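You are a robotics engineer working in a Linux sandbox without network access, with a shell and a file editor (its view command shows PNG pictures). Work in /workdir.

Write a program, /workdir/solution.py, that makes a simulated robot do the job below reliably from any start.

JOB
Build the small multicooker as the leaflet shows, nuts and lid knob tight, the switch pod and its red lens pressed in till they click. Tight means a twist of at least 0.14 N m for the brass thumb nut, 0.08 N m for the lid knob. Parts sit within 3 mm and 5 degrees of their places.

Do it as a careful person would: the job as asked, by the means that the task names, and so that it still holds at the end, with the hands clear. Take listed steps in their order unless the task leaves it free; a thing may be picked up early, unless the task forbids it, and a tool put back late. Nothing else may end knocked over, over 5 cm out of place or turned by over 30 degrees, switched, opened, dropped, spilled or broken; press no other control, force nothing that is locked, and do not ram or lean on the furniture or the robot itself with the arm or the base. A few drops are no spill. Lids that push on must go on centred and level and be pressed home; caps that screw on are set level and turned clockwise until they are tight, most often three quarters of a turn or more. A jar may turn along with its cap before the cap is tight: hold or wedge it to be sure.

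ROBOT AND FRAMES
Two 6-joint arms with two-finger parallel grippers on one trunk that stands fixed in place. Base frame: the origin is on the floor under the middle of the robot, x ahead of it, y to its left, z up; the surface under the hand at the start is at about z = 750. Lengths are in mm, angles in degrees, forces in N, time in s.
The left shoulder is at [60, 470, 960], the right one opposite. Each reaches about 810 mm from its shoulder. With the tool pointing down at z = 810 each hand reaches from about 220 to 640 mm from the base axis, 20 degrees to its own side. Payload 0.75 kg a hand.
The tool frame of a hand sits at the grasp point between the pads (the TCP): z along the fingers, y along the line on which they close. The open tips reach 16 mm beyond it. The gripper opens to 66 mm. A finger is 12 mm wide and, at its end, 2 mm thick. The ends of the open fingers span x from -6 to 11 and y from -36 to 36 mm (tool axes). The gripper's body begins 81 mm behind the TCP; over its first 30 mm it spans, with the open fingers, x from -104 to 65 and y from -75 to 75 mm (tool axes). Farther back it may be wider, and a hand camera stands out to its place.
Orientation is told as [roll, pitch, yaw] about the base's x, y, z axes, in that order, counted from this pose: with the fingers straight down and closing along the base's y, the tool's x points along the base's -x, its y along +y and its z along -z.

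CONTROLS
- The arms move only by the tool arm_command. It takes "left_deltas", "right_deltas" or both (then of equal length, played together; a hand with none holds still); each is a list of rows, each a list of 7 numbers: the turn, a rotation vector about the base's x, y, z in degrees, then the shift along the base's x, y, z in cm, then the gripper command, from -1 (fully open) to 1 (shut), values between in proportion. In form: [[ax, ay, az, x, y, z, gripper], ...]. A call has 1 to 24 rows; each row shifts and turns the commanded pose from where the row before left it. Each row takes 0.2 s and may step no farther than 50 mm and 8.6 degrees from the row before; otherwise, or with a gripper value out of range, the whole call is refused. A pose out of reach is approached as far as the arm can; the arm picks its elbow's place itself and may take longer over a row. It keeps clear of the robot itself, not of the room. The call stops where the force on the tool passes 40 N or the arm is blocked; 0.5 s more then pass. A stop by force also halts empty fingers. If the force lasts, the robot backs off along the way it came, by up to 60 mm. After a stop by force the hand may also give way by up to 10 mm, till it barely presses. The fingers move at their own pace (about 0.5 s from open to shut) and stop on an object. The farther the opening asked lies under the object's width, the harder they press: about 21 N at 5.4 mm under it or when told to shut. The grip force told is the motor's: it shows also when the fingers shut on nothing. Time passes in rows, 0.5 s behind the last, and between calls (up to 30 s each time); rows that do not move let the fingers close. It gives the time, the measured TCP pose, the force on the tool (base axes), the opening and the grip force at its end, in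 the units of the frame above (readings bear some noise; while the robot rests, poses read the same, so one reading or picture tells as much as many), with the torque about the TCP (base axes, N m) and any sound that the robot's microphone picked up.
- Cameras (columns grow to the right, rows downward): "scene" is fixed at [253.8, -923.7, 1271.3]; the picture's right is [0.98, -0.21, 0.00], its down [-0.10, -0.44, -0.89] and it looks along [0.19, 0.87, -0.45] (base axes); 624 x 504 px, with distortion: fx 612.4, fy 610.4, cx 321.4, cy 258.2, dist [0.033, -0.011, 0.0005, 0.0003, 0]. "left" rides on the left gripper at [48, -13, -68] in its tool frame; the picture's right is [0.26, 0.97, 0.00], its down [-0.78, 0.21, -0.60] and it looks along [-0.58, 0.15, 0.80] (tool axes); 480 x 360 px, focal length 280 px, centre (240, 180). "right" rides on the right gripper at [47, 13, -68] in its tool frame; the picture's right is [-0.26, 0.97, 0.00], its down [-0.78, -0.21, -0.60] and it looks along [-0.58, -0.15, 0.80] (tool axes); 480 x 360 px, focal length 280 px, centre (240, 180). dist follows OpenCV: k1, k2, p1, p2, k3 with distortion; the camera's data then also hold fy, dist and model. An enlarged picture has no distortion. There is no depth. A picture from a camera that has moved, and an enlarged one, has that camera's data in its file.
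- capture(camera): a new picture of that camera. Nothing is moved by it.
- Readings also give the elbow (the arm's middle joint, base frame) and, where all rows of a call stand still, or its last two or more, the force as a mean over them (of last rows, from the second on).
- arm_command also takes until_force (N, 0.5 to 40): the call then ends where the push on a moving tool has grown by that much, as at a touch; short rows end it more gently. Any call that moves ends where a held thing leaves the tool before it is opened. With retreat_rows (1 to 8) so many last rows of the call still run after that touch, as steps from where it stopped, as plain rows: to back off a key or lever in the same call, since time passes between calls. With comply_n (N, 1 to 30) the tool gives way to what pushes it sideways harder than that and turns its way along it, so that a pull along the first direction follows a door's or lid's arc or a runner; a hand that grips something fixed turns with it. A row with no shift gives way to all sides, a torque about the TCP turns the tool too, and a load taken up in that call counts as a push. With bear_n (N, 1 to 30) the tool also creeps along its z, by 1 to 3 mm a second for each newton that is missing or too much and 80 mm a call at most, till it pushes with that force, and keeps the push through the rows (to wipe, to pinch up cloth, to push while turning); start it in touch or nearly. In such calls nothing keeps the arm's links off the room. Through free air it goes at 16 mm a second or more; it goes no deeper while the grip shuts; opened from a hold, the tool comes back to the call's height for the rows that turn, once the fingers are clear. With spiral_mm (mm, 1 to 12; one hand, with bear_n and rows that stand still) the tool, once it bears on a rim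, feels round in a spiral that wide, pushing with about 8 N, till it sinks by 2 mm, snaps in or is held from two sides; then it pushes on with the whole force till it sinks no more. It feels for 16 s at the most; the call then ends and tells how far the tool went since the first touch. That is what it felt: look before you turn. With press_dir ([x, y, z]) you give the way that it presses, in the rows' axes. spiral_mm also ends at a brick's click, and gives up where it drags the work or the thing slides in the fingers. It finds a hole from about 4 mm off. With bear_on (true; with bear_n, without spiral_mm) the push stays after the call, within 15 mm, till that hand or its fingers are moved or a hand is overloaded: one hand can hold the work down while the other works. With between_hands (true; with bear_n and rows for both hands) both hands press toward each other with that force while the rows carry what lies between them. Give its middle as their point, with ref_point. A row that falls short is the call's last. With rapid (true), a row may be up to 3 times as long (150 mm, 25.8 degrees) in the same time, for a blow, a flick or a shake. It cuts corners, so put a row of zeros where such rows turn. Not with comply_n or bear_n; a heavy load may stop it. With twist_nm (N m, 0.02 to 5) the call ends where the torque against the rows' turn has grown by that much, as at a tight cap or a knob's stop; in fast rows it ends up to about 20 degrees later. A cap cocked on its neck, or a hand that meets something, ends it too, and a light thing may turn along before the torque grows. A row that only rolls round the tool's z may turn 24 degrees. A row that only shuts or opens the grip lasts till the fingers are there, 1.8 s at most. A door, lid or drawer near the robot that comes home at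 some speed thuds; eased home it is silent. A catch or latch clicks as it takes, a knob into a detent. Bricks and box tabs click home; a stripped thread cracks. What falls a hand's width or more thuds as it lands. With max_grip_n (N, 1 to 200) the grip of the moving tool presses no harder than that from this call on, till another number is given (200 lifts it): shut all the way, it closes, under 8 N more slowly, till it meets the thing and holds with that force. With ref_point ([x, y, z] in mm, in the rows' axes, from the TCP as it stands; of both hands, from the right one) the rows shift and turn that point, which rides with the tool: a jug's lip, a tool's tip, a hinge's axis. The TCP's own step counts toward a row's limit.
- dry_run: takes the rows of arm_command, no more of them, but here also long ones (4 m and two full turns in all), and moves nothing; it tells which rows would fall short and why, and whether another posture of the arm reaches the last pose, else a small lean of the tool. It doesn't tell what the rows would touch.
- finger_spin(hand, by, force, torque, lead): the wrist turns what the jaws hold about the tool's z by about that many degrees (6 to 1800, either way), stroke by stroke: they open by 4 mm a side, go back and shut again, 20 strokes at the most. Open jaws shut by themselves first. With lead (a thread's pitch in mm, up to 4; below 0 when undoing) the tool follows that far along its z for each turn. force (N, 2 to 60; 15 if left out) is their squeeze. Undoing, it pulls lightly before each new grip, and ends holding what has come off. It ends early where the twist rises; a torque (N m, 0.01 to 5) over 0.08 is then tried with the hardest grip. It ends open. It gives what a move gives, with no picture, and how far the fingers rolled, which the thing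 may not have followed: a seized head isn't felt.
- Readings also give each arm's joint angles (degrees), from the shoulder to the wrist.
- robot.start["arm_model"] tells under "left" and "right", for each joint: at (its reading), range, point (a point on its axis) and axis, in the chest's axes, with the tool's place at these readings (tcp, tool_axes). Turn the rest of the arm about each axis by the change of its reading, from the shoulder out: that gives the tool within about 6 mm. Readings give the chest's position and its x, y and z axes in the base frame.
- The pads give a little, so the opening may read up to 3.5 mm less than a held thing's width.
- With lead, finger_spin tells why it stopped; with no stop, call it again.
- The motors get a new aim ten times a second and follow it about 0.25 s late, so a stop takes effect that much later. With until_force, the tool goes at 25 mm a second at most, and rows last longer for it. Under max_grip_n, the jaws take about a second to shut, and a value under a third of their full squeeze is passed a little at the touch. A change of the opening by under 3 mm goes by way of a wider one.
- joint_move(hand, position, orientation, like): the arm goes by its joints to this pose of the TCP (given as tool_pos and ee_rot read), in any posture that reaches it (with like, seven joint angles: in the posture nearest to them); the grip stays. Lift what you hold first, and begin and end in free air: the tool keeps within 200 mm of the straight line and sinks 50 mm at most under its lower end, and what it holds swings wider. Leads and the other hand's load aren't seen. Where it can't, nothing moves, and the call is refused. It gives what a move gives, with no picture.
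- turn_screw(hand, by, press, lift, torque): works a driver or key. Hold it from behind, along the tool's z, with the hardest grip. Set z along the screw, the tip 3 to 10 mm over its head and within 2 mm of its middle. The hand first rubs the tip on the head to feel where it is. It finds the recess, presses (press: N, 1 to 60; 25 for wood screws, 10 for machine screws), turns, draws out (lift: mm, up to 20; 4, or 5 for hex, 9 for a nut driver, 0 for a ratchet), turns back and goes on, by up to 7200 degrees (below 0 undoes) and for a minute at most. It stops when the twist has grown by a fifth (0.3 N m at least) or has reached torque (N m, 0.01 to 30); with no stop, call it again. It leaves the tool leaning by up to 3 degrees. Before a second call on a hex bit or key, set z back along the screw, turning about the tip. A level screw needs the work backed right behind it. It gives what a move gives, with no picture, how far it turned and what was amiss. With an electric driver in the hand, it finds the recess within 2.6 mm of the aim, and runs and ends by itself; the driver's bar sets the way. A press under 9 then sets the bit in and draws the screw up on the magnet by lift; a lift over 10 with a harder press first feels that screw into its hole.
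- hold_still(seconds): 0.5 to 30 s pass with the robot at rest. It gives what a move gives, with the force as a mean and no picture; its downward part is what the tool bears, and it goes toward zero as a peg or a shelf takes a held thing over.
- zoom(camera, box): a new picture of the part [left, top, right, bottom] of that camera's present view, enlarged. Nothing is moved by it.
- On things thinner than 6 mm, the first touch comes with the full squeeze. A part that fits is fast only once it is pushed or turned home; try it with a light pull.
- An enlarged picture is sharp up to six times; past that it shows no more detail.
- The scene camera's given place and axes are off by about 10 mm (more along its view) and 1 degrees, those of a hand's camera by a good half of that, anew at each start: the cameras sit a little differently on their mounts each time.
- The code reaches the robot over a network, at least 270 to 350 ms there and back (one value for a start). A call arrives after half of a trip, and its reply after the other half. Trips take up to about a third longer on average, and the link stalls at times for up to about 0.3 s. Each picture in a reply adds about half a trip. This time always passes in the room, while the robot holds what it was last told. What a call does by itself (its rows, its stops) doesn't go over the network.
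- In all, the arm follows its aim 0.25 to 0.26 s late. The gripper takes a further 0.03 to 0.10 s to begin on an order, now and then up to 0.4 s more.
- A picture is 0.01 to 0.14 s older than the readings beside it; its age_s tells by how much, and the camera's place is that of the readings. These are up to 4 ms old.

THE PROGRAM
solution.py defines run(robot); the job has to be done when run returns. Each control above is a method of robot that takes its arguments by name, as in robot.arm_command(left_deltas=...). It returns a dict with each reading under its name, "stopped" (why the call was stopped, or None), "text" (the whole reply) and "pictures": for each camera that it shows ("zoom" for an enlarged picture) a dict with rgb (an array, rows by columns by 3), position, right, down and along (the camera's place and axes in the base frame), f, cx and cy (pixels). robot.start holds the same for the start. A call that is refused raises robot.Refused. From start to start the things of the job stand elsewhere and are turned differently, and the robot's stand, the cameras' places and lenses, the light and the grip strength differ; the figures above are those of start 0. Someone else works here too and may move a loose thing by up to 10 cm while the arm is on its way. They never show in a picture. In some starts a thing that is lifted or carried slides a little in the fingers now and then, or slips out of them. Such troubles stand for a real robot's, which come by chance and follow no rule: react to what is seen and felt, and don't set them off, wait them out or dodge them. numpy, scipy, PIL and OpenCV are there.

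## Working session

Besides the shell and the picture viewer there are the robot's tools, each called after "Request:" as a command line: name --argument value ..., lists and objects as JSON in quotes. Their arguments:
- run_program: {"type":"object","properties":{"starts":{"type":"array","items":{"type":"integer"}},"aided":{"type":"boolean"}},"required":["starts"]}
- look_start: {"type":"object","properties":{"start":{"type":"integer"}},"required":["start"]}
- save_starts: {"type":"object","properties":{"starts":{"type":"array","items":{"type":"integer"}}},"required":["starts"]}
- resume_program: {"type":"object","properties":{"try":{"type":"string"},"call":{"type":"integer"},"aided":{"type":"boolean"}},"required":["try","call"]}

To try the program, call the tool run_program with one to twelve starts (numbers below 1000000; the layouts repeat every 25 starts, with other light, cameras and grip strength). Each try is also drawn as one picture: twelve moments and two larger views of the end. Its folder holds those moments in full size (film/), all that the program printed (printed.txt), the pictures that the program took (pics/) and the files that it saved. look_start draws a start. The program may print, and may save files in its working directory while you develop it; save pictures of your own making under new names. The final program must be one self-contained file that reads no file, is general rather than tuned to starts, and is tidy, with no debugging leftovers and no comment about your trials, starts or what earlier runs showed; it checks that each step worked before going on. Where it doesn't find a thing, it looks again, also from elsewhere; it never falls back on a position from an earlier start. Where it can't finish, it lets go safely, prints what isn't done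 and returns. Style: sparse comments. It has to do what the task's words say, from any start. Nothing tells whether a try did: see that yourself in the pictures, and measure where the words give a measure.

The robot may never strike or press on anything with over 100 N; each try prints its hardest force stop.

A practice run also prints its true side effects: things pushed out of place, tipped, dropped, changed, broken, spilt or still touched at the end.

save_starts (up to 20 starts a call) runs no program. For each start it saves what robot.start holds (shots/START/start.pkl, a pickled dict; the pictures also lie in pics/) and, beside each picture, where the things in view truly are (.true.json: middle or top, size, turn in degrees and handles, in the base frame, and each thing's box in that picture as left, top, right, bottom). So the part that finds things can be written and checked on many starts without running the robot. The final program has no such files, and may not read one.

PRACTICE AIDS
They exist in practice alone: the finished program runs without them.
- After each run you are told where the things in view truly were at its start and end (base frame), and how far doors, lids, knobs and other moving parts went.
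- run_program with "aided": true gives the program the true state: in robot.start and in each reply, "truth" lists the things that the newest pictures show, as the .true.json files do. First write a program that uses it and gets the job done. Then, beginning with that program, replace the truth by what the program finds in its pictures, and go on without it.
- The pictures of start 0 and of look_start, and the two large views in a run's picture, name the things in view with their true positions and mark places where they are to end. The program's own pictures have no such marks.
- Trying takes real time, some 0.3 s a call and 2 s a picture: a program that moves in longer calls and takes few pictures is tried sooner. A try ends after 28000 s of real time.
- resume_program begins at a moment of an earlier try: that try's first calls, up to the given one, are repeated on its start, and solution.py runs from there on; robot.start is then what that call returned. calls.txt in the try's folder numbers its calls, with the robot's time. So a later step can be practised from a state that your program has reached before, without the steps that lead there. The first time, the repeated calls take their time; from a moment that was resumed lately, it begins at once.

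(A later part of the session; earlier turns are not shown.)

```bash
cd /workdir && cat src/f_parts.py src/g_world.py
```

```text
# ---------------------------------------------------------------- the parts
# Each shape stands on z = 0 as it does in the cooker; the pod's side is toward -x.

POSTS = [rot(2, a)[:2, 0] * 66.0 for a in (0, 120, 240)]


def mirrored(points):
    return [(x, side * y, z) for x, y, z in points for side in (1, -1)]


BASE = Shape(
    Turned(GREEN, [(77.0, 3.0), (86.0, 3.0, 1), (86.0, 19.0, 1), (78.8, 19.0), (78.8, 25.0), (77.0, 25.0)]),
    Turned(STEEL, [(0, 3.0), (77.0, 3.0), (77.0, 19.1), (15.5, 19.1), (15.5, 24.1), (13.3, 24.1), (13.3, 19.1), (0, 19.1)]),
    *[Turned(STEEL, [(0, 19.1), (3, 19.1), (3, 44.9), (1.8, 46.1), (0, 46.1)], at) for at in POSTS],
    *walls(GREEN, (-125.6, -90.4), (-28.6, 28.6), (10.2, 20.2), 1.9),
    box(GREEN, (-128.2, -80), (-31.2, 31.2), (3.8, 10.2)),
    Block(GREEN, mirrored([(x, y, z) for x in (-86.5, -78.9) for y, z in ((14.8, 18.0), (14.8, 22.0), (12.0, 26.1))])))
SPACER = Shape(Turned(PALE, [(4.2, 0), (7.8, 0, 0.4), (7.8, 14.2, 0.4), (4.2, 14.2), (3.3, 13.3), (3.3, 0.9)]))
SPRING = Shape(Turned(STEEL, [(9.5, 0), (11.8, 0), (11.8, 16.2), (9.5, 16.2)]))
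PLATE = Shape(
    Turned(STEEL, [(19.3, 0), (50.0, 0, 2), (50.0, 14.0, 1), (19.3, 14.0, 0.8)]),
    *[Turned(STEEL, [(3.8, 0), (9.2, 0), (9.2, 5.0), (3.8, 5.0)], at) for at in POSTS],
    *[box(STEEL, (46, 61), (-7.7, 7.7), (0, 4.9), turn) for turn in (0, 120, 240)])
NUT = Shape(Turned(BRASS, [(4.0, 0), (8.9, 0), (9.8, 1.0), (9.8, 17.0), (8.9, 18), (4.0, 18), (3.2, 17.2), (3.2, 0.8)]))
THERMOSTAT = Shape(Turned(BRASS, [(0, 12.0), (16.0, 12.0), (16.0, 23.0, 1), (0, 23.0)]),
                   Turned(DARK, [(0, 0), (6.3, 0), (7.8, 1.5), (7.8, 12.0), (0, 12.0)]))
SHELL = Shape(
    Turned(PALE, [(80.2, 0), (83.3, 0), (83.3, 80.3), (80.2, 80.3)]),
    Turned(GREEN, [(73.7, 80.3), (84.1, 80.3), (84.1, 88), (73.7, 88)]),
    *walls(GREEN, (-21.6, 21.6), (86.4, 115.8), (31.5, 46.5), 2), box(GREEN, (-21.6, 21.6), (81, 115.8), (28.5, 31.5)),
    *walls(GREEN, (-31.3, 31.3), (-109.4, -88.3), (31.5, 46.5), 2), box(GREEN, (-31.3, 31.3), (-109.4, -81), (28.5, 31.5)))
POD = Shape(box(PALE, (-14.0, 14.0), (-25.0, 25.0), (0, 39.5)),
            Turned(PALE, [(8.2, 39.5), (10.0, 39.5), (10.0, 45.5), (8.2, 45.5)]),
            box(GREEN, (-20.9, -14.0), (-11.7, 11.7), (18.0, 23.0)))
LENS = Shape(Turned(RED, [(0, 0), (7.0, 0, 0.6), (7.0, 16.0), (6.0, 18.5), (3.5, 20.4), (0, 21)]))
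POT = Shape(Turned(DARK, [(0, 0), (38.0, 0), (52.0, 10), (62.0, 25), (68.0, 45), (71.7, 76), (68.7, 76), (65.2, 45),
                          (59.5, 26), (50, 12), (37, 3), (0, 3)]))
LID = Shape(Turned(STEEL, [(0, 0), (66.0, 0), (66.0, 6.0), (75.5, 6.1), (75.5, 7.5), (56, 13.5), (33, 18.0), (11.1, 19.7),
                           (11.1, 31.7), (3, 31.7), (3, 40), (2, 41), (0, 41)]))
KNOB = Shape(Turned(GREEN, [(3.3, 0), (11.0, 0), (11.0, 13.0), (16.8, 13.0), (16.8, 22.9), (15.0, 25), (0, 25), (0, 10), (3.3, 10)]))
CUP = Shape(*walls(STEEL, (-18, 18), (-12, 12), (2, 36), 2.0), box(STEEL, (-18, 18), (-12, 12), (0, 2)))
HOLDER = Shape(*walls(PINK, (-28, 28), (-8, 8), (2, 46), 2.0), box(PINK, (-28, 28), (-8, 8), (0, 2)))
PADDLE = Shape(
    Block(PALE, mirrored([(s * x, 3.1, z) for s in (1, -1) for x, z in ((17, 0), (23, 8), (23, 45), (8, 68))])),
    Block(PALE, mirrored([(s * x, 4, z) for s in (1, -1) for x, z in ((8, 68), (10, 125), (8.3, 130.7), (3, 134.7))])))

# The mat and what is fixed on it, about the place where the base is laid out.
MAT_LOW, MAT_HIGH = np.array([-175.5, -441.0]), np.array([183.5, 441.0])
MAT = Shape(box(BLUE, *zip(MAT_LOW, MAT_HIGH), (-12, 0)))
FIXTURES = Shape(
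    Turned(WOOD, [(10.0, 0), (15.0, 0), (15.0, 14.0), (10.0, 14.0)], (-73.0, 172.0)),
    *[Turned(WOOD, [(0, 0), (2.5, 0), (2.5, 12.0), (0, 12.0)], (-135.0, y)) for y in (142.0, 190.0, 238.0)],
    *walls(WOOD, (141.0, 159.0), (-28.0, 28.0), (0, 25.0), 4.0))


# ---------------------------------------------------------------- the hand, in the tool's frame

TIP = np.array([2.7, 0, 16.0])
BLADE = np.array([(-2.3, 0, 16), (7.7, 0, 16), (-2.3, 1.5, 16), (7.7, 1.5, 16), (17.2, 22, -30), (-18, 22, -30),
                  (22.3, 6.7, -55), (-26.5, 6.7, -55), (22.3, 27, -55), (-26.5, 27, -55)])
KNUCKLE = np.array([(x, y, z) for x, z in ((16, -33), (30, -42), (33, -58), (0, -58)) for y in (5, 28)], float)


def finger_corners(opening, grown=0.0, pieces=(BLADE, KNUCKLE)):
    return [(p + grown * np.sign(p - p[:4].mean(0) + EZ) + EY * opening / 2) * [1, side, 1]
            for p in pieces for side in (1, -1)]


def finger_balls():
    balls = []
    for z in (15, 12, 8, 3, -4, -13, -25, -38, -52, -66):
        back = 16 - z
        radius = min(0.8 + 0.17 * back, 11)
        low, high = -2.3 - 0.34 * min(back, 70) + radius, 7.7 + 0.21 * back + 8 * (z < -30) - radius
        balls += [(x, s * (0.095 * back + radius), z, radius + 0.06 * back) for x in np.linspace(low, high, 3) for s in (1, -1)]
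    return np.array(balls)


FINGER_BALLS = finger_balls()
BODY_BALLS = np.array(
    [(-2, y, -88, 30) for y in range(-56, 57, 28)] + [(51, y, -79, 19) for y in (-13, 13)]
    + [(30, 0, -88, 24), (-5, 0, -120, 40), (-3, 0, -160, 38), (0, 0, -200, 40)]
    + [(x, y, z, 22) for x, z in ((-98, -111), (-77, -121), (-52, -124)) for y in (-11, 11)], float)


def hand_balls(opening):
    """Balls (x, y, z, radius) that cover the hand with some room to spare."""
    return np.r_[FINGER_BALLS + np.sign(FINGER_BALLS) * [0, opening / 2, 0, 0], BODY_BALLS]


# ---------------------------------------------------------------- how parts rest and are held

class Grip:
    """The tool's pose in a part's frame, the width between the fingers there and what speaks against it."""

    def __init__(self, T, width, cost):
        self.T, self.width, self.cost = T, width, cost


LEANS = np.arange(-90, 90.1, 7.5)


def pinches(point, width, yaws=(0,), leans=LEANS, beyond=3.0, cost=0.0, frame=np.eye(3)):
    """Grips whose finger tips reach `beyond` the point."""
    return [Grip(pose(point - R @ (TIP - beyond * EZ), R), width, cost)
            for yaw in yaws for lean in leans for R in [frame @ tool_axes(yaw, lean)]]


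def rim_pinches(radius, z, width, beyond, slope=0.0, around=360):
    """Grips across a rim, their tips sloping inward by `slope`."""
    return [grip for a in range(0, around, 15) for grip in pinches(
        rot(2, a) @ [radius, 0, z], width, (90, 270), np.arange(-45, 61, 7.5), beyond, frame=rot(2, a) @ rot(1, slope))]


def end_pinches(height):
    return pinches(EZ * height / 2, height, leans=(0,), cost=2.0, frame=rot(0, 90))


class Kind:
    """A sort of part: its shape, the poses in which it looks alike, the ways it can rest and be held."""

    def __init__(self, name, shape, turns, grips, rests=(), reversible=False):
        self.name, self.shape, self.turns, self.reversible = name, shape, turns, reversible
        self.round, self.middle = turns == 24, EZ * shape.centre
        self.alike = pose((0, 0, 0), rot(2, np.arange(turns) * 360 / turns))
        if reversible:
            self.alike = np.r_[self.alike, self.alike @ pose(2 * self.middle, rot(0, 180))]
        self.rests = [np.eye(3)] + list(rests)
        balls = np.array([np.c_[apply(g.T, b[:, :3]), b[:, 3]] for g in grips for b in [hand_balls(g.width + 7)]])
        room = shape.distance(balls[..., :3].reshape(-1, 3), 45).reshape(balls.shape[:2]) - balls[..., 3]
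        self.grips = [g for g, r in zip(grips, room.min(1)) if r > 0]
        self.hull = shape.points[ConvexHull(shape.points).vertices]

    def headings(self, rest, step):
        """The turns about the vertical that make it look different when it rests in this way."""
        if abs(rest[2, 2]) > 0.99:
            return [0.0] if self.round else np.arange(0, 360 / self.turns, step)
        return np.arange(0, 180 if self.reversible else 360, step)


LYING, ON_EDGE, UPENDED = rot(0, 90), rot(1, 90), rot(0, 180)
QUARTERS = (0, 90, 180, 270)
KINDS = {kind.name: kind for kind in (
    Kind("base", BASE, 1, pinches([-108, 0, 15.0], 57.2, (0, 180), np.arange(-30, 46, 7.5), 1.5)),
    Kind("shell", SHELL, 1, rim_pinches(78.9, 82, 10.4, 14, -1.5)),
    Kind("pot", POT, 24, rim_pinches(69.4, 69, 3.0, 5, 12, 15), [UPENDED]),
    Kind("lid", LID, 24, pinches([0, 0, 26.5], 22.2)),
    Kind("plate", PLATE, 3, rim_pinches(34.6, 9, 30.7, 3.5, around=120)),
    Kind("paddle", PADDLE, 2, pinches([0, 0, 118.0], 8, beyond=6) + pinches([0, 0, 118.0], 19.5, (90,), beyond=5, cost=0.5)
         + pinches([0, 0, 118.0], 20.5, (68, 112), beyond=7, cost=3), [LYING]),
    Kind("holder", HOLDER, 2, pinches([0, 0, 38.0], 16, beyond=4) + pinches([0, 0, 36.0], 56, (90,), beyond=4)
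         + pinches([0, 0, 25.0], 56, (90,), cost=1), [LYING, ON_EDGE, UPENDED]),
    Kind("pod", POD, 1, pinches([0, 0, 30.0], 50, (0, 180), beyond=5) + pinches([0, 0, 34.0], 28, (90, 270), beyond=5, cost=0.5),
         [ON_EDGE.T, LYING, LYING.T, ON_EDGE]),
    Kind("cup", CUP, 2, pinches([0, 0, 28.0], 24, beyond=4) + pinches([0, 0, 28.0], 36, (90,), beyond=4)
         + pinches([0, 0, 20.0], 24, cost=1) + pinches([0, 0, 20.0], 36, (90,), cost=1), [LYING, ON_EDGE, UPENDED]),
    Kind("knob", KNOB, 24, pinches([0, 0, 18.0], 33.6, leans=np.arange(-180, 180, 7.5)), [UPENDED, LYING, rot(0, 66)]),
    Kind("thermostat", THERMOSTAT, 24, pinches([0, 0, 19.0], 32, beyond=2.5)
         + pinches([0, 0, 17.5], 32, leans=np.arange(-180, 180, 7.5), cost=1), [UPENDED, rot(0, 53), LYING]),
    Kind("nut", NUT, 24, pinches([0, 0, 13.0], 19.6) + pinches([0, 0, 9.0], 19.6, cost=1) + end_pinches(18), [LYING], True),
    Kind("lens", LENS, 24, pinches([0, 0, 14.0], 14, beyond=2.5) + pinches([0, 0, 10.0], 14, leans=np.arange(-180, 180, 7.5), cost=1),
         [LYING]),
    Kind("spring", SPRING, 24, pinches([0, 0, 11.0], 23.6) + pinches([0, 0, 12.5], 23.6, beyond=2, cost=0.5)
         + end_pinches(16.2), [LYING], True),
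    Kind("spacer", SPACER, 24, pinches([0, 0, 8.0], 15.6, beyond=2.5) + end_pinches(14.2), [LYING], True))}
COUNTS = {name: 3 if name in ("nut", "spacer") else 1 for name in KINDS}


# ---------------------------------------------------------------- what is where

class Thing:
    """A part and its pose, which is None while it is lost."""

    def __init__(self, kind, T=None):
        self.kind, self.shape, self.T = kind, kind.shape, T
        self.built = False

    @property
    def middle(self):
        return apply(self.T, self.kind.middle)


class World:
    """The mat, the fixtures and the parts."""

    def __init__(self, origin):
        self.origin = origin
        self.things = [Thing(kind) for kind in KINDS.values() for _ in range(COUNTS[kind.name])]
        self.fixed = [(MAT, pose(origin)), (FIXTURES, pose(origin))]
        self.leaflet = None

    def all(self, name):
        return [thing for thing in self.things if thing.kind.name == name]

    def solids(self, skip=()):
        return self.fixed[1:] + [(t.shape, t.T) for t in self.things if t.T is not None and t not in skip]

    def inset(self, points):
        """How far inside the mat's edge the points lie."""
        p = np.asarray(points)[..., :2] - self.origin[:2]
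        return np.minimum(p - MAT_LOW, MAT_HIGH - p).min(-1)

    def floor(self, points):
        return np.where(self.inset(points) > 0, MAT_Z, TABLE_Z)

    def spots(self, pitch):
        """Points all over that part of the table on which things may lie."""
        xs, ys = np.meshgrid(np.arange(-212, 250, pitch), np.arange(-580, 581, pitch), indexing="ij")
        points = np.stack([xs, ys, 0 * xs], -1) + self.origin
        points[..., 2] = self.floor(points)
        return points

    def laid(self, kind, R, xy):
        """The pose in which a part with the axes R rests with its middle over xy."""
        T = pose(np.r_[xy[:2], 0] - R @ kind.middle, R)
        points = apply(T, kind.shape.points)
        return shifted(T, EZ * np.max(self.floor(points) - points[:, 2]))

    def fence_leaflet(self):
        """Keeps the hands out of the place behind the parts where the leaflet leans."""
        points = np.vstack([apply(t.T, t.kind.hull) for t in self.things if t.T is not None]) - self.origin
        front = max(208, points[np.abs(points[:, 1]) < 280, 0].max(initial=0) + 8)
        corners = mirrored([(front, 300, -12), (front + 115, 300, 260), (front + 400, 300, 260), (front + 400, 300, -12)])
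        self.leaflet = Block(PALE, corners + self.origin)

    def room(self, balls, skip=(), extra=(), within=12.0):
        """The room that each ball has, counted up to `within`."""
        p, r = balls[..., :3].reshape(-1, 3), balls[..., 3].ravel()
        shoulder = np.hypot(p[:, 0] - 60, np.abs(p[:, 1]) - 470)
        found = np.minimum.reduce([r + within, p[:, 2] - TABLE_Z, np.maximum(p[:, 0] - 140, p[:, 2] - 860),
                                   np.maximum(shoulder - 105, p[:, 2] - 1000)])
        if self.leaflet:
            found = np.minimum(found, self.leaflet.distance(p))
        for shape, T in self.fixed[:1] + self.solids(skip) + list(extra):
            near = np.nonzero(norm(p - apply(T, shape.centre)) < shape.radius + found)[0]
            if len(near):
                found[near] = shape.distance(apply(inv(T), p[near]), found[near])
        return (found - r).reshape(balls.shape[:-1])


# ---------------------------------------------------------------- finding things in pictures

def find_mat(views, lines_at):
    """The origin of the mat: that crossing of its grid which puts its edges where they show."""
    share = np.linspace(0.03, 0.97, 24)[:, None]
    corners = np.array([MAT_LOW, (MAT_HIGH[0], MAT_LOW[1]), MAT_HIGH, (MAT_LOW[0], MAT_HIGH[1])])
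    edge = np.vstack([a + share * (b - a) for a, b in zip(corners, np.roll(corners, -1, 0))])
    inward = np.repeat([(0, 1), (-1, 0), (0, -1), (1, 0)], len(share), 0)
    origins = np.array(list(itertools.product(range(5, 15), range(-6, 7)))) * GRID + lines_at - [3.8, 8.9]
    score = np.zeros(len(origins))
    for view, side in itertools.product(views, (1, -1)):
        xy = origins[:, None] + edge + side * 20 * inward
        uv = view.project(np.dstack([xy, np.full(xy.shape[:2], MAT_Z)]))
        score += side * np.sum((view.likeness(BLUE, uv) - 0.4) * view.frames(uv), 1)
    return np.r_[origins[score.argmax()], MAT_Z]


def colour_share(shape, T, views, others=()):
    """How well the colours in the pictures agree with the shape at T."""
    pick = np.arange(0, len(shape.skin), len(shape.skin) // 150 + 1)
    points, normals = apply(T, shape.skin[pick, :3] + 0.4 * shape.skin[pick, 3:]), shape.skin[pick, 3:] @ T[:3, :3].T
    total, weights = 0.0, 1e-6
    for view in views:
        weight = np.maximum(np.sum(unit(view.camera[:3, 3] - points) * normals, 1), 0)
        weight *= view.shows(points, [(shape, T)] + list(others))
        for colour in set(shape.colours[pick]):
            total += np.sum(view.likeness(colour, view.project(points)) * weight * (shape.colours[pick] == colour))
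        weights += weight.sum()
    return total / weights


def proposals(world, kind, views, others, near, within):
    """Places, the likeliest first, where the pictures show the colours of this kind of part."""
    shape = kind.shape
    pitch = np.clip(shape.radius / 4, 4, 10)
    spots = world.spots(pitch)
    wanted = norm(spots - near)[..., None] < within if near is not None else np.ones(spots.shape[:2] + (1,), bool)
    spots, best = spots[wanted[..., 0]], np.full(wanted.shape[:2], -1.0)
    masks = [view.free.copy() for view in views]
    for (view, mask), (other, T) in itertools.product(zip(views, masks), others):
        for piece in other.pieces:
            view.cover(apply(T, piece.edges[::3, :3]), mask)
    for rest in kind.rests[:2]:
        top = np.nonzero((shape.skin[:, 3:] @ rest[2] > 0.3) & ~shape.blocks(shape.skin[:, :3] + 0.3 * shape.skin[:, 3:], 2000 * rest[2]))[0]
        top = top[np.linspace(0, len(top) - 1, int(np.clip(shape.radius / 2, 6, 30))).astype(int)]
        lowest = (kind.hull @ rest[2]).min()
        inner = (shape.skin[top, :3] - kind.middle) @ rest.T
        inner[:, 2] = shape.skin[top, :3] @ rest[2] - lowest
        inner = (rot(2, 137.5 * np.arange(len(top)) - heading(inner)) @ inner[..., None])[..., 0]
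        outer = ring_points(norm(inner[:, :2]).max() + 0.6 * inner[:, 2].max() + 5, inner[:, 2].mean(), 6)
        colours = np.r_[shape.colours[top], np.full(6, np.bincount(shape.colours[top]).argmax())]
        signs = np.r_[np.full(len(top), 1 / len(top)), np.full(6, -0.6 / 6)]
        total, weights = np.zeros(len(spots)), np.zeros(len(spots))
        for view, mask in zip(views, masks):
            seen = np.nonzero(sample(mask, view.project(spots + EZ * inner[:, 2].mean())))[0]
            uv = view.project(spots[seen, None] + np.r_[inner, outer])
            free = sample(mask, uv)
            value = sum((view.likeness(c, uv[:, colours == c]) * free[:, colours == c]) @ signs[colours == c] for c in set(colours))
            weight = (view.f / norm(spots[seen] - view.camera[:3, 3])) ** 2
            total[seen] += weight * value
            weights[seen] += weight * (free[:, :len(top)].mean(1))
        best[wanted[..., 0]] = np.maximum(best[wanted[..., 0]], total / (weights + 0.3))
    peaks = (best >= cv2.dilate(best, np.ones((7, 7)))) & (best > 0.12)
    return world.spots(pitch)[peaks][np.argsort(-best[peaks])]


def best_views(views, point, radius, others, count=3):
    points = point + np.r_[ring_points(0.7 * radius, 0, 8), [EZ * radius / 2]]
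    worth = np.array([view.shows(points, others).mean() * view.scale(point) ** 0.7 for view in views])
    return [views[k] for k in np.argsort(-worth)[:count] if worth[k] > 0.3 * worth.max()]


def search(world, kind, views, spot, others):
    """The best fit of this kind of part about the spot, however it rests there, and its merit."""
    shape = kind.shape
    others = [(s, T) for s, T in others if norm(apply(T, shape.centre) - spot) < s.radius + shape.radius + 120]
    views = best_views(views, spot + kind.middle / 2, shape.radius, others)
    if not views:
        return 0.0, None
    pitch = np.clip(shape.radius / 8, 2, 4.5)
    offsets = np.array(list(itertools.product(*[np.arange(-4, 5) * pitch] * 2, [0])))
    downhill = unit(np.array([world.inset(spot - e) - world.inset(spot + e) for e in np.eye(3)]))
    steepest = np.degrees(np.arctan(1.2 * (MAT_Z - TABLE_Z) / norm(kind.hull[:, :2]).max()))
    tilts = np.linspace(0, min(steepest, 30), 3 if steepest > 12 else 2) if abs(world.inset(spot)) < 0.8 * shape.radius else [0.0]
    tries = []
    for (k, rest), tilt in itertools.product(enumerate(kind.rests), tilts):
        for yaw in kind.headings(rest, 10 if shape.radius > 50 else 24 if kind.round else 15) if k < 2 or not tilt else ():
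            R = rotvec(tilt * np.cross(EZ, downhill)) @ rot(2, yaw) @ rest
            T = world.laid(kind, R, spot) if tilt else pose(spot * [1, 1, 0] - R @ kind.middle, R)
            if not tilt:
                T[2, 3] += world.floor(spot) - apply(T, kind.hull)[:, 2].min()
            evidence = 0.0
            for view in views[:2]:
                level = int(np.clip(np.round(np.log2(0.6 * pitch * view.scale(spot))), 0, 4))
                on, whole = view.support(view.lines(shape, T, most=150), T, offsets, level)
                evidence = evidence + on - 0.25 * whole
            tries.append((evidence.max(), k, tilt, shifted(T, offsets[evidence.argmax()])))
    tries.sort(key=lambda t: -t[0])
    leaders = {t[1:3]: t for t in tries[::-1]}
    found = []
    for rough, k, tilt, T in sorted(leaders.values(), key=lambda t: -t[0])[:3] + tries[1:2]:
        if not found or rough > 0.5 * tries[0][0]:
            sway = 4.0 if tilt else 1.5 if kind.name == "paddle" else 0.4
            spread = about(spread_of([sway, sway, 8], [5, 5, 2 if tilt else 0.6]), T, shape)
            fit = refine(shape, views, T, T, spread, others, 1.6 * pitch)
            found.append(((fit.share - 0.3) * fit.length * (0.9 if k else 1) * (0.9 if tilt else 1), fit))
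    fit = max(found, key=lambda f: f[0])[1]
    least = 2.5 * shape.radius * views[0].scale(spot)
    return fit.share * np.sqrt(colour_share(shape, fit.T, views, others)) * fit.length / np.hypot(fit.length, least), fit


def about(spread, T, shape):
    """The covariance of the pose T from one whose turns are about the shape's middle."""
    lever = np.eye(6)
    lever[3:, :3] = np.radians(np.cross(np.eye(3), T[:3, 3] - apply(T, shape.centre))).T
    return lever @ spread @ lever.T


def detect(world, thing, views, near=None, within=0.0, tries=5):
    """Looks for a part in the pictures, away from the other parts; returns its merit and pose."""
    others, best = world.solids([thing]), (0.0, None)
    for spot in proposals(world, thing.kind, views, others, near, within)[:tries]:
        merit, fit = search(world, thing.kind, views, spot, others)
        if merit > best[0]:
            points = apply(fit.T, thing.shape.points[::7])
            inside = [s.distance(apply(inv(T), points), 0).min() for s, T in others]
            if min(inside) > -4 or thing.kind.name == "paddle":
                best = merit, fit.T
        if best[0] > 0.4:
            break
    return best
```

```bash
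cd /workdir && cat tools/x2.py tools/dev.py tools/sv.py tools/build.py tools/draw.py tmp/c.py tmp/chk.py tmp/d.py; ls start0/pics shots/0 shots/0/pics
```

```text
import pickle,time
LOG=[]
def viewpose(h,x,y,z,az,tilt):
    sg=1 if h=='left' else -1
    return pose([x,sg*y,z],rot(2,sg*az)@rot(1,180-tilt)@rot(2,90))@inv(MOUNTS[h])
VIEWS=[(290,420,1050,5,22),(290,220,1060,0,22),(300,30,1040,-10,28),(500,150,1050,60,22),(560,480,1050,-70,15),(620,230,1040,-140,8),(600,480,1050,130,8)]
def calibrate(rig):
    shots=[]; H=rig.hands
    for a,b in[(0,2),(1,1),(2,0),(3,4),(5,6),(4,3),(6,5)]:
        rig.follow({H['left']:H['left'].track(viewpose('left',*VIEWS[a])),H['right']:H['right'].track(viewpose('right',*VIEWS[b]))},rest=1)
        for h in H.values():
            p=rig.shoot(h); shots.append((h.name,h.q,p)); LOG.append(dict(h=h.name,q=h.q,pic=p,tag='survey',opening=h.opening))
    print(rig.cal.begin(shots))
    rig.follow({h:h.track(pose([330,-h.chain.side*430,1000],tool_axes(0))) for h in H.values()})
def hop(rig,h,T,z=950):
    a=h.tool; w=[]; q=h.q
    for G,st in((shifted(a,[0,0,max(0,z-a[2,3])]),True),(shifted(T,[0,0,max(0,z-T[2,3])]),False),(T,True)):
        t=h.track(G,q,straight=st); w.append(t); q=t[-1]
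    s=rig.follow({h:np.vstack(w)},rest=1)
    print(h.name,np.round(T[:3,3]),'err',np.round(gap(T,h.tool),1),s or '')
def snap(rig,h,tag,zoom=None,at=None):
    p=rig.shoot(h); ok=rig.locate(h,p); C=h.tool@rig.cal.mount(h.name)
    LOG.append(dict(h=h.name,q=h.q,pic=p,tag=tag,T=C,ok=ok,opening=h.opening))
    if zoom:
        c=apply(inv(C),at); u=np.clip(c[:2]/c[2]*p['f']+[240,180],[240/zoom,180/zoom],[480-240/zoom,360-180/zoom])
        p=rig.shoot(h,[u[0]-240/zoom,u[1]-180/zoom,u[0]+240/zoom,u[1]+180/zoom])
        LOG.append(dict(h=h.name,q=h.q,pic=p,tag=tag+'_z',T=h.tool@rig.cal.mount(h.name),ok=ok,opening=h.opening))
def lookpose(rig,h,at,dist,yaw,lean,up=0):
    R=tool_axes(yaw,lean); M=rig.cal.mount(h.name); d=R@M[:3,:3]@unit(np.array([0,-up,1.]))
    return pose(np.array(at)-d*dist-R@M[:3,3],R)
def look(rig,h,tag,at,dist,yaw,lean,zoom=None,up=0.1,z=950):
    T=lookpose(rig,h,at,dist,yaw,lean,up)
    if not h.reaches(T): print('unreachable',tag,np.round(h.readings_for(T))); return
    hop(rig,h,T,z); snap(rig,h,tag,zoom,at)
def dump(rig): pickle.dump((LOG,rig.cal.x),open('log.pkl','wb'))
import sys,pickle,json,glob,os
sys.path.insert(0,'/workdir/tools')
for _f in sorted(glob.glob('/workdir/src/*.py')): exec(compile(open(_f).read(),_f,'exec'))
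np.set_printoptions(suppress=True,precision=2,linewidth=200)
from mont import mont
from tr import truth
CH={'left':Chain(-1,[60,470,960]),'right':Chain(1,[60,-470,960])}
def picq(h,p): return CH[h].inverse(pose(p['position'],Rotation.from_matrix(np.array([p['right'],p['down'],p['along']]).T).as_matrix())@inv(MOUNTS[h]))
exec(open('/workdir/tools/draw.py').read())
exec(open('/workdir/tools/tune.py').read())
exec(open('/workdir/tools/plot.py').read())
exec(open('/workdir/tools/sv.py').read())
TN={'ceramic spacer':'spacer','coil spring':'spring','heating plate':'plate','round thermostat':'thermostat','cooker shell':'shell','small black pot':'pot','steel lid':'lid','drip cup':'cup','paddle holder':'holder','rice paddle':'paddle','brass thumb nut':'nut','switch pod':'pod','pilot lens':'lens','lid knob':'knob','cooker base':'base'}
def load_sv(s):
    L,X,P=pickle.load(open(f'/workdir/tmp/sv{s}.pkl','rb')); cal=Calibration(CH); cal.x=X; cal.P=P
    white={h:np.median(np.log(np.vstack([e['pic']['rgb'][mat_pixels(e['pic']['rgb'].astype(np.float32))] for e in L if e['h']==h])+4.),0) for h in CH}
    V=[]
    for e in L:
        C=e['T'] if e['T'] is not None else cal.camera(e['h'],e['q'])[0]
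        v=View(e['pic'],C,white[e['h']]); V.append(v)
        for p in finger_corners(66,3): v.cover(apply(C@inv(cal.mount(e['h'])),p))
    return V,cal
import sys,glob
src=''.join(open(f).read() for f in sorted(glob.glob('/workdir/src/*.py')))
for extra in sys.argv[1:]: src+='\n\n'+open(extra).read()
open('/workdir/solution.py','w').write(src)
compile(src,'solution.py','exec'); print(len(src.splitlines()),'lines')
def overlay(view,items,others=(),k=2,gamma=0.8,crop=None):
    im=cv2.resize((255*(view.rgb/255)**gamma).astype(np.uint8),None,fx=k,fy=k,interpolation=cv2.INTER_CUBIC)
    cols=[(255,0,0),(255,255,0),(255,0,255),(0,255,255),(255,128,0)]
    for n,(sh,T) in enumerate(items):
        L=view.lines(sh,T,list(others)+[it for m,it in enumerate(items) if m!=n])
        a=view.project(apply(T,L[:,:3]-0.15*L[:,3:6]))*k-.5; b=view.project(apply(T,L[:,:3]+0.15*L[:,3:6]))*k-.5
        for p,q in zip(a,b): cv2.line(im,tuple((p*16).astype(int).tolist()),tuple((q*16).astype(int).tolist()),cols[n%5],1,cv2.LINE_AA,4)
    if crop is not None:
        c=view.project(np.array(crop[0]))*k; w,h=crop[1]*k,crop[1]*k*3//4
        x0=int(np.clip(c[0]-w//2,0,im.shape[1]-w)); y0=int(np.clip(c[1]-h//2,0,im.shape[0]-h)); im=im[y0:y0+h,x0:x0+w]
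    return np.ascontiguousarray(im)
import time; t0=time.time()
exec(open('/workdir/tools/dev.py').read())
print('load',time.time()-t0,{k:len(v.grips) for k,v in KINDS.items()})
for s in map(int,sys.argv[1:]):
    V,cal=load_sv(s); W=World(find_mat(V,cal.x[30:])); print('start',s,'origin',W.origin); TR=truth(s); t00=time.time()
    for t in W.things:
        t0=time.time(); m,T=detect(W,t,V); t.T=T if m>.2 else None
        c=[u for u in TR if TN.get(u['name'])==t.kind.name]
        if T is None: print('  %-10s none'%t.kind.name,[u['centre'] for u in c]); continue
        mid=apply(T,t.shape.centre); u=min(c,key=lambda u:norm(mid-u['centre'])) if c else None
        print('  %-10s %.2f'%(t.kind.name,m),mid.round(),'tilt %.0f'%tilt_of(T),'%.1fs'%(time.time()-t0),*(((mid-u['centre']).round(1),u['tilt'],'yaw %.0f'%wrap(heading(T[:3,0])-u['yaw']-90,360/t.kind.turns) if not t.kind.round else '') if u else ()))
    print('time',time.time()-t00); pickle.dump((W.origin,[t.T for t in W.things]),open(f'tmp/w{s}.pkl','wb'))
import re,sys
for l in open('/workdir/tmp/o1.txt').readlines()+open('/workdir/tmp/o2.txt').readlines():
    m=re.match(r'  (\w+) +([\d.]+) \[(.*?)\] tilt (\d+) ([\d.]+)s( \[(.*?)\] (\d+) (yaw (\S+))?)?',l)
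    if m:
        bad=float(m[2])<.4 or int(m[4])>3
        if m[7]: bad|=max(abs(float(x)) for x in m[7].split())>6 or abs(int(m[8])-int(m[4]))>3 or bool(m[10] and abs(float(m[10]))>4 and m[1]!='paddle')
        if not bad: continue
    print(l,end='')
exec(open('/workdir/tools/dev.py').read())
ims=[]
for s,p,n in ((0,(340,385,770),'plate'),(3,(245,268,758),'spring'),(0,(598,-438,769),'cup'),(0,(541,334,804),'shell')):
    V,cal=load_sv(s); o,Ts=pickle.load(open(f'tmp/w{s}.pkl','rb')); W=World(o)
    for t,T in zip(W.things,Ts): t.T=T
    t=W.all(n)[0]; vs=best_views(V,np.array(p,float),t.shape.radius,W.solids([t])); print(len(vs))
    row=[cv2.resize(overlay(v,[(t.shape,t.T)],k=3,crop=(p,int(t.shape.radius*2.5+50))),(400,300),interpolation=cv2.INTER_AREA) for v in vs]; ims.append(np.hstack(row+[np.zeros((300,400,3),np.uint8)]*(3-len(row))))
cv2.imwrite('tmp/m.png',np.vstack(ims)[...,::-1])
shots/0:
pics
start.pkl

shots/0/pics:
000_left.json
000_left.png
000_left.true.json
000_right.json
000_right.png
000_right.true.json
000_scene.json
000_scene.png
000_scene.true.json

start0/pics:
000_left.json
000_left.png
000_right.json
000_right.png
000_scene.json
000_scene.png
```

View /workdir/start0/pics/000_scene.png

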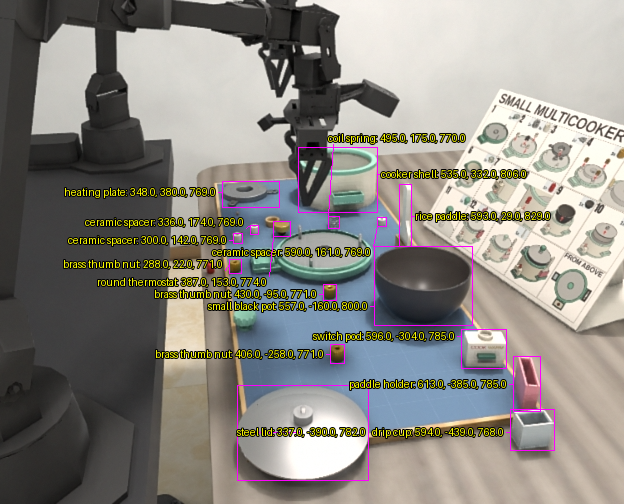

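```bash
cd /workdir && ls runs | head -50; ls runs/010_start0 runs/010_start0/pics | head -80; cat tools/tr.py; cat tmp/o1.txt | head -22
```

```text
002_start0
003_start0
004_start2
005_start2
006_start2
007_start2
008_start0
008_start1
008_start10
008_start11
008_start2
008_start3
008_start4
008_start5
008_start6
008_start7
008_start8
008_start9
009_start2
009_start8
010_start0
010_start2
011_start2
012_start2
013_start2
runs/010_start0:
calls.txt
film
film.png
log.pkl
pics
printed.txt
solution.py

runs/010_start0/pics:
000_left.json
000_left.png
000_right.json
000_right.png
000_scene.json
000_scene.png
002_left.json
002_left.png
003_right.json
003_right.png
006_left.json
006_left.png
007_right.json
007_right.png
009_left.json
009_left.png
010_right.json
010_right.png
013_left.json
013_left.png
014_right.json
014_right.png
018_left.json
018_left.png
019_right.json
019_right.png
022_left.json
022_left.png
023_right.json
023_right.png
027_left.json
027_left.png
028_right.json
028_right.png
034_left.json
034_left.png
035_zoom.json
035_zoom.png
038_left.json
038_left.png
039_zoom.json
039_zoom.png
042_left.json
042_left.png
043_zoom.json
043_zoom.png
046_left.json
046_left.png
047_zoom.json
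047_zoom.png
051_left.json
051_left.png
052_zoom.json
052_zoom.png
055_left.json
055_left.png
056_zoom.json
056_zoom.png
059_left.json
059_left.png
060_zoom.json
060_zoom.png
063_left.json
063_left.png
064_zoom.json
064_zoom.png
070_left.json
070_left.png
071_zoom.json
071_zoom.png
import json
def truth(s):
    T={}
    for c in ('scene','left','right'):
        for t in json.load(open(f'/workdir/shots/{s}/pics/000_{c}.true.json'))['things']:
            T[(t['name'],tuple(t['centre']))]=t
    return list(T.values())
load 5.842479944229126 {'base': 21, 'shell': 624, 'pot': 28, 'lid': 19, 'plate': 146, 'paddle': 100, 'holder': 75, 'pod': 100, 'cup': 100, 'knob': 48, 'thermostat': 73, 'nut': 51, 'lens': 73, 'spring': 51, 'spacer': 26}
start 0 origin [449.12  30.38 762.  ]
  base       0.52 [428.  30. 787.] tilt 0 2.4s
  shell      0.31 [541. 334. 806.] tilt 2 8.0s [6.2 1.5 0.2] 0 yaw -10
  pot        0.44 [ 561. -160.  799.] tilt 1 0.9s [ 3.9  0.4 -1.1] 0 
  lid        0.71 [ 341. -390.  783.] tilt 0 0.6s [4.1 0.2 1.4] 0 
  plate      0.64 [351. 380. 768.] tilt 0 1.1s [ 3.4  0.1 -1. ] 0 yaw -0
  paddle     0.54 [598.  30. 831.] tilt 2 2.5s [4.6 0.9 1.8] 1 yaw -90
  holder     0.51 [ 617. -385.  785.] tilt 0 2.7s [3.7 0.2 0.2] 0 yaw 0
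  pod        0.49 [ 600. -303.  784.] tilt 1 1.7s [ 4.   1.2 -0.7] 0 yaw -0
  cup        0.58 [ 598. -438.  769.] tilt 92 1.8s [4.  0.6 0.7] 0 yaw 20
  knob       0.52 [ 294. -156.  775.] tilt 0 1.2s
  thermostat 0.56 [391. 153. 774.] tilt 0 2.2s [ 3.8  0.2 -0.3] 0 
  nut        0.61 [292.  22. 771.] tilt 0 1.2s [ 3.8  0.4 -0.4] 0 
  nut        0.55 [434. -95. 771.] tilt 0 1.2s [3.7 0.3 0.1] 0 
  nut        0.55 [ 410. -258.  771.] tilt 0 1.1s [3.7 0.3 0.2] 0 
  lens       0.61 [250.  46. 760.] tilt 0 1.0s
  spring     0.60 [499. 175. 770.] tilt 0 1.2s [3.8 0.4 0. ] 0 
  spacer     0.59 [594. 161. 769.] tilt 0 1.0s [3.6 0.3 0.1] 0 
  spacer     0.62 [304. 142. 769.] tilt 0 1.0s [ 3.9  0.4 -0.2] 0 
  spacer     0.62 [340. 174. 769.] tilt 0 1.0s [ 3.9  0.2 -0.1] 0 
time 33.66342568397522
```

```bash
cd /workdir && ls -lt tmp/*.py | head -20; for f in tmp/e.py tmp/f.py tmp/g.py; do echo "--- $f"; head -c 1500 $f; done; cat runs/010_start0/calls.txt | head -12; cat tools/tune.py
```

```text
-rw-r--r-- 1 agent agent  460 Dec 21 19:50 tmp/chk.py
-rw-r--r-- 1 agent agent  651 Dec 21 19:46 tmp/d.py
-rw-r--r-- 1 agent agent  993 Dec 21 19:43 tmp/c.py
-rw-r--r-- 1 agent agent  731 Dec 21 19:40 tmp/b.py
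-rw-r--r-- 1 agent agent 2219 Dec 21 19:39 tmp/a.py
-rw-r--r-- 1 agent agent  502 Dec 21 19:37 tmp/t2.py
-rw-r--r-- 1 agent agent  916 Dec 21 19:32 tmp/fr3.py
-rw-r--r-- 1 agent agent 2178 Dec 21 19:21 tmp/fr2.py
-rw-r--r-- 1 agent agent 1796 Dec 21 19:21 tmp/fr.py
-rw-r--r-- 1 agent agent 1449 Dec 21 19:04 tmp/l10.py
-rw-r--r-- 1 agent agent 3474 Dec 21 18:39 tmp/mods.py
-rw-r--r-- 1 agent agent 2062 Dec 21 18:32 tmp/l9.py
-rw-r--r-- 1 agent agent 2725 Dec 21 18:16 tmp/r.py
-rw-r--r-- 1 agent agent 1361 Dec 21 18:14 tmp/g.py
-rw-r--r-- 1 agent agent  850 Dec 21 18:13 tmp/e.py
-rw-r--r-- 1 agent agent 2150 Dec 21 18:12 tmp/f.py
-rw-r--r-- 1 agent agent 7180 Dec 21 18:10 tmp/x1all.py
-rw-r--r-- 1 agent agent 7419 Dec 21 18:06 tmp/t.py
-rw-r--r-- 1 agent agent 3266 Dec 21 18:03 tmp/matloc.py
--- tmp/e.py
import sys; sys.path.insert(0,'tools')
from dev import *
import time
X=[]
for s in range(12):
    t0=time.time()
    L=[e for e in pickle.load(open(f'runs/008_start{s}/log.pkl','rb')) if e['kind']=='pic']
    cal=Calibration(CH)
    for e in L: e['q']=picq(e['h'],e['pic'])
    n=cal.begin([(e['h'],e['q'],e['pic']) for e in L])
    G=[]
    for e in L:
        T=cal.locate(e['h'],e['q'],e['pic'],False); M=cal.camera(e['h'],e['q'])[0]
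        e['T']=M if T is None else T
        if T is not None: G.append(gap(M,T))
    pad=[t for t in truth(s) if t['name']=='rice paddle'][0]['centre']
    print(s,n,len(G),'res',np.abs(G).max(0),'phase',wrap(cal.x[30:]-pad[:2],50),'t %.1f'%(time.time()-t0))
    X+=[cal.x[:15],cal.x[15:30]]
    pickle.dump((L,cal.x,cal.P),open(f'tmp/sv{s}.pkl','wb'))
print(np.mean(X,0),'\n',np.std(X,0),'\n',np.abs(X).max(0))
--- tmp/f.py
import sys; sys.path.insert(0,'tools')
from dev import *
from scipy.optimize import least_squares
def run(L,label):
    cal=Calibration(CH)
    for e in L: e['marks']=grid_marks(e['pic']['rgb'].astype(np.float32)); e['q']=picq(e['h'],e['pic'])
    todo=sorted(L,key=lambda e:-len(e['marks'][0]))
    for rep in range(2):
        todo=[e for e in todo if cal.locate(e['h'],e['q'],e['pic'],e['marks'],True) is None]
    cal.settle(); U=[]
    for e in L:
        T=cal.locate(e['h'],e['q'],e['pic'],e['marks'],False)
        if T is None: continue
        at,al=e['marks']; p=e['pic']; r=np.c_[(at-[p['cx'],p['cy']])/p['f'],np.ones(len(at))]
        w=r@T[:3,:3].T; d=(762-T[2,3])/w[:,2]; X=w*d[:,None]+T[:3,3]; off=wrap(X[:,:2]-cal.x[30:],50); ax=np.abs(off).argmin(1); o=off[np.arange(len(ax)),ax]
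        k=(np.abs(o)*280/d<0.8)&(d<450)&(np.abs(off).max(1)>3); e['obs']=(r[k],ax[k],(X[np.arange(len(ax)),ax]-o-cal.x[30:][ax])[k]); e['T']=T; U.append(e)
    # lens test: free pose per picture, shared f,k1 per camera
    for h in('left','right'):
        V=[e for e in U if e['h']==h]
        if len(V)<3: continue
        def res(x):
            out=[]
            for i,e in enumerate(V):
                r,ax,ln=e['obs']; r=r[::2].copy();ax=ax[::2];ln=ln[::2]; r2=(r[:,:2]**2).sum(1,keepdims=True); r[:,:2]=(r[:,:2]+x[2:4]/280)*(1+x[0]/100+x[1]/100*r2)
                T=nudged(e['T'],x[4+6*i:10+6*i]); w=r@T[:3,:3].T; d=(762-T[2,3])/w[:,2]; X=w*d[:,None]+T[:3,3]
                out.append((X[np.--- tmp/g.py
import sys; sys.path.insert(0,'tools')
from dev import *
def ortho(s,z=762,res=1.0):
    L,x,P=pickle.load(open(f'tmp/sv{s}.pkl','rb'))
    xs=np.arange(820,100,-res); ys=np.arange(560,-720,-res)
    G=np.stack([*np.meshgrid(xs,ys,indexing='ij'),np.full((len(xs),len(ys)),z)],-1)
    acc=np.zeros(G.shape); W=np.zeros(G.shape[:2])
    for e in L:
        p=e['pic']; c=apply(inv(e['T']),G); uv=c[...,:2]/np.maximum(c[...,2:],1)*p['f']+[p['cx'],p['cy']]
        rgb=p['rgb'].astype(np.float32); m=np.ones((360,480),np.float32); 
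        polys=[[(0,90),(142,85),(142,130),(20,360),(0,360)],[(325,135),(480,230),(480,360),(340,360),(310,165)]]
        for pl in polys:
            pl=np.array(pl)
            if e['h']=='right': pl=np.c_[480-pl[:,0],pl[:,1]]
            cv2.fillPoly(m,[pl],0)
        m=cv2.erode(m,np.ones((25,25)),borderValue=0,borderType=cv2.BORDER_CONSTANT)
        w=sample(m,uv)*(c[...,2]>0)*(300/norm(c))**30
        acc+=sample(rgb,uv)*w[...,None]; W+=w
    im=(acc/(W[...,None]+1e-20)).astype(np.uint8).copy()
    for t in truth(s):
        c=t['centre']; cv2.drawMarker(im,(int((560-c[1])/res),int((820-c[0])/res)),(255,0,0),cv2.MARKER_CROSS,8)
    return im
if __name__=='__main__':
    mont([ortho(int(s)) for s in sys.argv[1:]],'tmp/m.png',1,labels=sys.argv[1:])
    L,x,P=pickle.load(open(f'tmp/sv8.pkl','rb')); print(x[:15],x[15:])
1 1.9 s arm_command
2 2.5 s capture
3 3.0 s capture
4 5.2 s arm_command
5 5.6 s capture
6 6.1 s capture
7 8.4 s arm_command
8 8.7 s capture
9 9.3 s capture
10 12.7 s arm_command
11 13.0 s capture
12 13.6 s capture
import inspect
from scipy.spatial import cKDTree
def coarse(shape,views,T,spread,n=1500,level=None,others=()):
    rng=np.random.default_rng(0); L=np.linalg.cholesky(spread+1e-9*np.eye(6))
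    lines=[v.lines(shape,T,others) for v in views]
    for sc in (1,.5,.25):
        st=rng.normal(size=(n,6))@L.T*sc; st[0]=0
        P=pose(T[:3,3]+st[:,3:],Rotation.from_rotvec(st[:,:3],degrees=True).as_matrix()@T[:3,:3])
        s=0
        for v,l in zip(views,lines):
            if len(l)<3: continue
            lv=int(np.clip(np.round(np.log2(0.3*sc*np.sqrt(np.diag(spread)[3:].max())*v.scale(T[:3,3]))),0,4))
            a,b=v.support(l,T,st[:,3:],lv); s=s+a/b
        T=shifted(T,st[np.argmax(s),3:])
    return T
def tune(make,views,Ts,spreads,fixed=(),its=6,sig=1.0,others=None,start=None,wide=.5):
    par={k:p.default for k,p in inspect.signature(make).parameters.items()}; par.update(start or {}); p0=dict(par); names=[k for k in par if k not in fixed]
    G=list(Ts); Ts=list(Ts); n=len(names)
    for it in range(its):
        sh=make(**par); per=[make(**{**par,k:par[k]+.25}) for k in names]; rows=[]
        for k,v in enumerate(views):
            T=Ts[k]; L=v.lines(sh,T); sc=v.scale(apply(T,sh.centre)); fl=np.hypot(.55,.06*sc); w=min(max(fl,sc*wide*[1,.8,.6,.4,.2,0][min(it,5)]),10)
            if len(L)<4: continue
            off,st,J,ln=v.probe(L,T,T[:3,3],2.5*w); D=np.zeros((len(L),n))
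            for j,s2 in enumerate(per):
                L2=s2.lines(apply(inv(T),v.camera[:3,3]),T[2,:3]); key=lambda l:np.c_[l[:,:3],np.abs(unit(l[:,3:6]))]
                d,i=cKDTree(key(L2)).query(key(L)); dd=L2[i,:3]-L[:,:3]; t=unit(unit(L[:,3:6])+unit(L2[i,3:6])*np.sign(np.sum(L[:,3:6]*L2[i,3:6],1))[:,None]); dd-=t*np.sum(dd*t,1)[:,None]
                D[:,j]=np.sum(J[:,3:]*(dd@T[:3,:3].T),1)/.25*(norm(dd)<.6)
            F=np.zeros((len(L),n+6*len(views))); F[:,:n]=D; F[:,n+6*k:n+6*k+6]=J
            rows.append((off,st,F,np.minimum(ln/(4*fl),1),np.tile([w,fl],(len(L),1))))
        off,st,F,wt,wd=(np.concatenate(p) for p in zip(*rows))
        from scipy.linalg import block_diag
        prior=block_diag(np.eye(n)/sig**2,*[np.linalg.inv(s) for s in spreads]); x0=np.r_[[par[k]-p0[k] for k in names],np.concatenate([gap(g,t) for g,t in zip(G,Ts)])]
        ap=st**2/(st**2+2)*np.sqrt(st/(st.max(1,keepdims=True)+1e-6)); x=np.zeros(len(x0))
        for s in (1,1,.8,.7):
            w=np.maximum(wd[:,0]*s,wd[:,1]); m=off-(F@x)[:,None]; nr=np.exp(-.5*(m/w[:,None])**2)
            b=ap*nr/((ap*nr).sum(1,keepdims=True)+.15)*(wt/w**2)[:,None]; H=F.T@(F*b.sum(1)[:,None])+prior
            x+=np.linalg.solve(H,F.T@(b*m).sum(1)-prior@(x0+x))
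        for j,k in enumerate(names): par[k]+=x[j]
        Ts=[nudged(T,x[n+6*k:n+6*k+6]) for k,T in enumerate(Ts)]
    sd=np.sqrt(np.diag(np.linalg.inv(H)))
    print(make.__name__,', '.join(f'{k}={par[k]:.2f}'+('?' if sd[j]>.25 else '') for j,k in enumerate(names)))
    return make(**par),Ts,par
def camspread(v,T,a=.3,s=.5):
    A=np.eye(6); r=T[:3,3]-v.camera[:3,3]; A[3:,:3]=np.radians(np.cross(np.eye(3),r)).T
    return A@spread_of(a,s)@A.T
import re,ast
def tune_src(name,views,Ts,spreads,write=False,**k):
    src=open('/workdir/src/f_parts.py').read()
    node=[n for n in ast.parse(src).body if isinstance(n,ast.Assign) and getattr(n.targets[0],'id','')==name][0]
    text=ast.get_source_segment(src,node.value); lits=list(dict.fromkeys(re.findall(r'\d+\.\d+',text))); nm={l:'p'+l.replace('.','_') for l in lits}
    ns={}; exec('def %s_(%s): return %s'%(name,','.join(f'{nm[l]}={l}' for l in lits),re.sub(r'\d+\.\d+',lambda m:nm[m.group()],text)),globals(),ns)
    k['fixed']=[nm[l] for l in k.get('fixed',())]
    sh,Ts,par=tune(ns[name+'_'],views,Ts,spreads,**k)
    return sh,Ts,re.sub(r'\d+\.\d+',lambda m:'%.1f'%par[nm[m.group()]],text)
```

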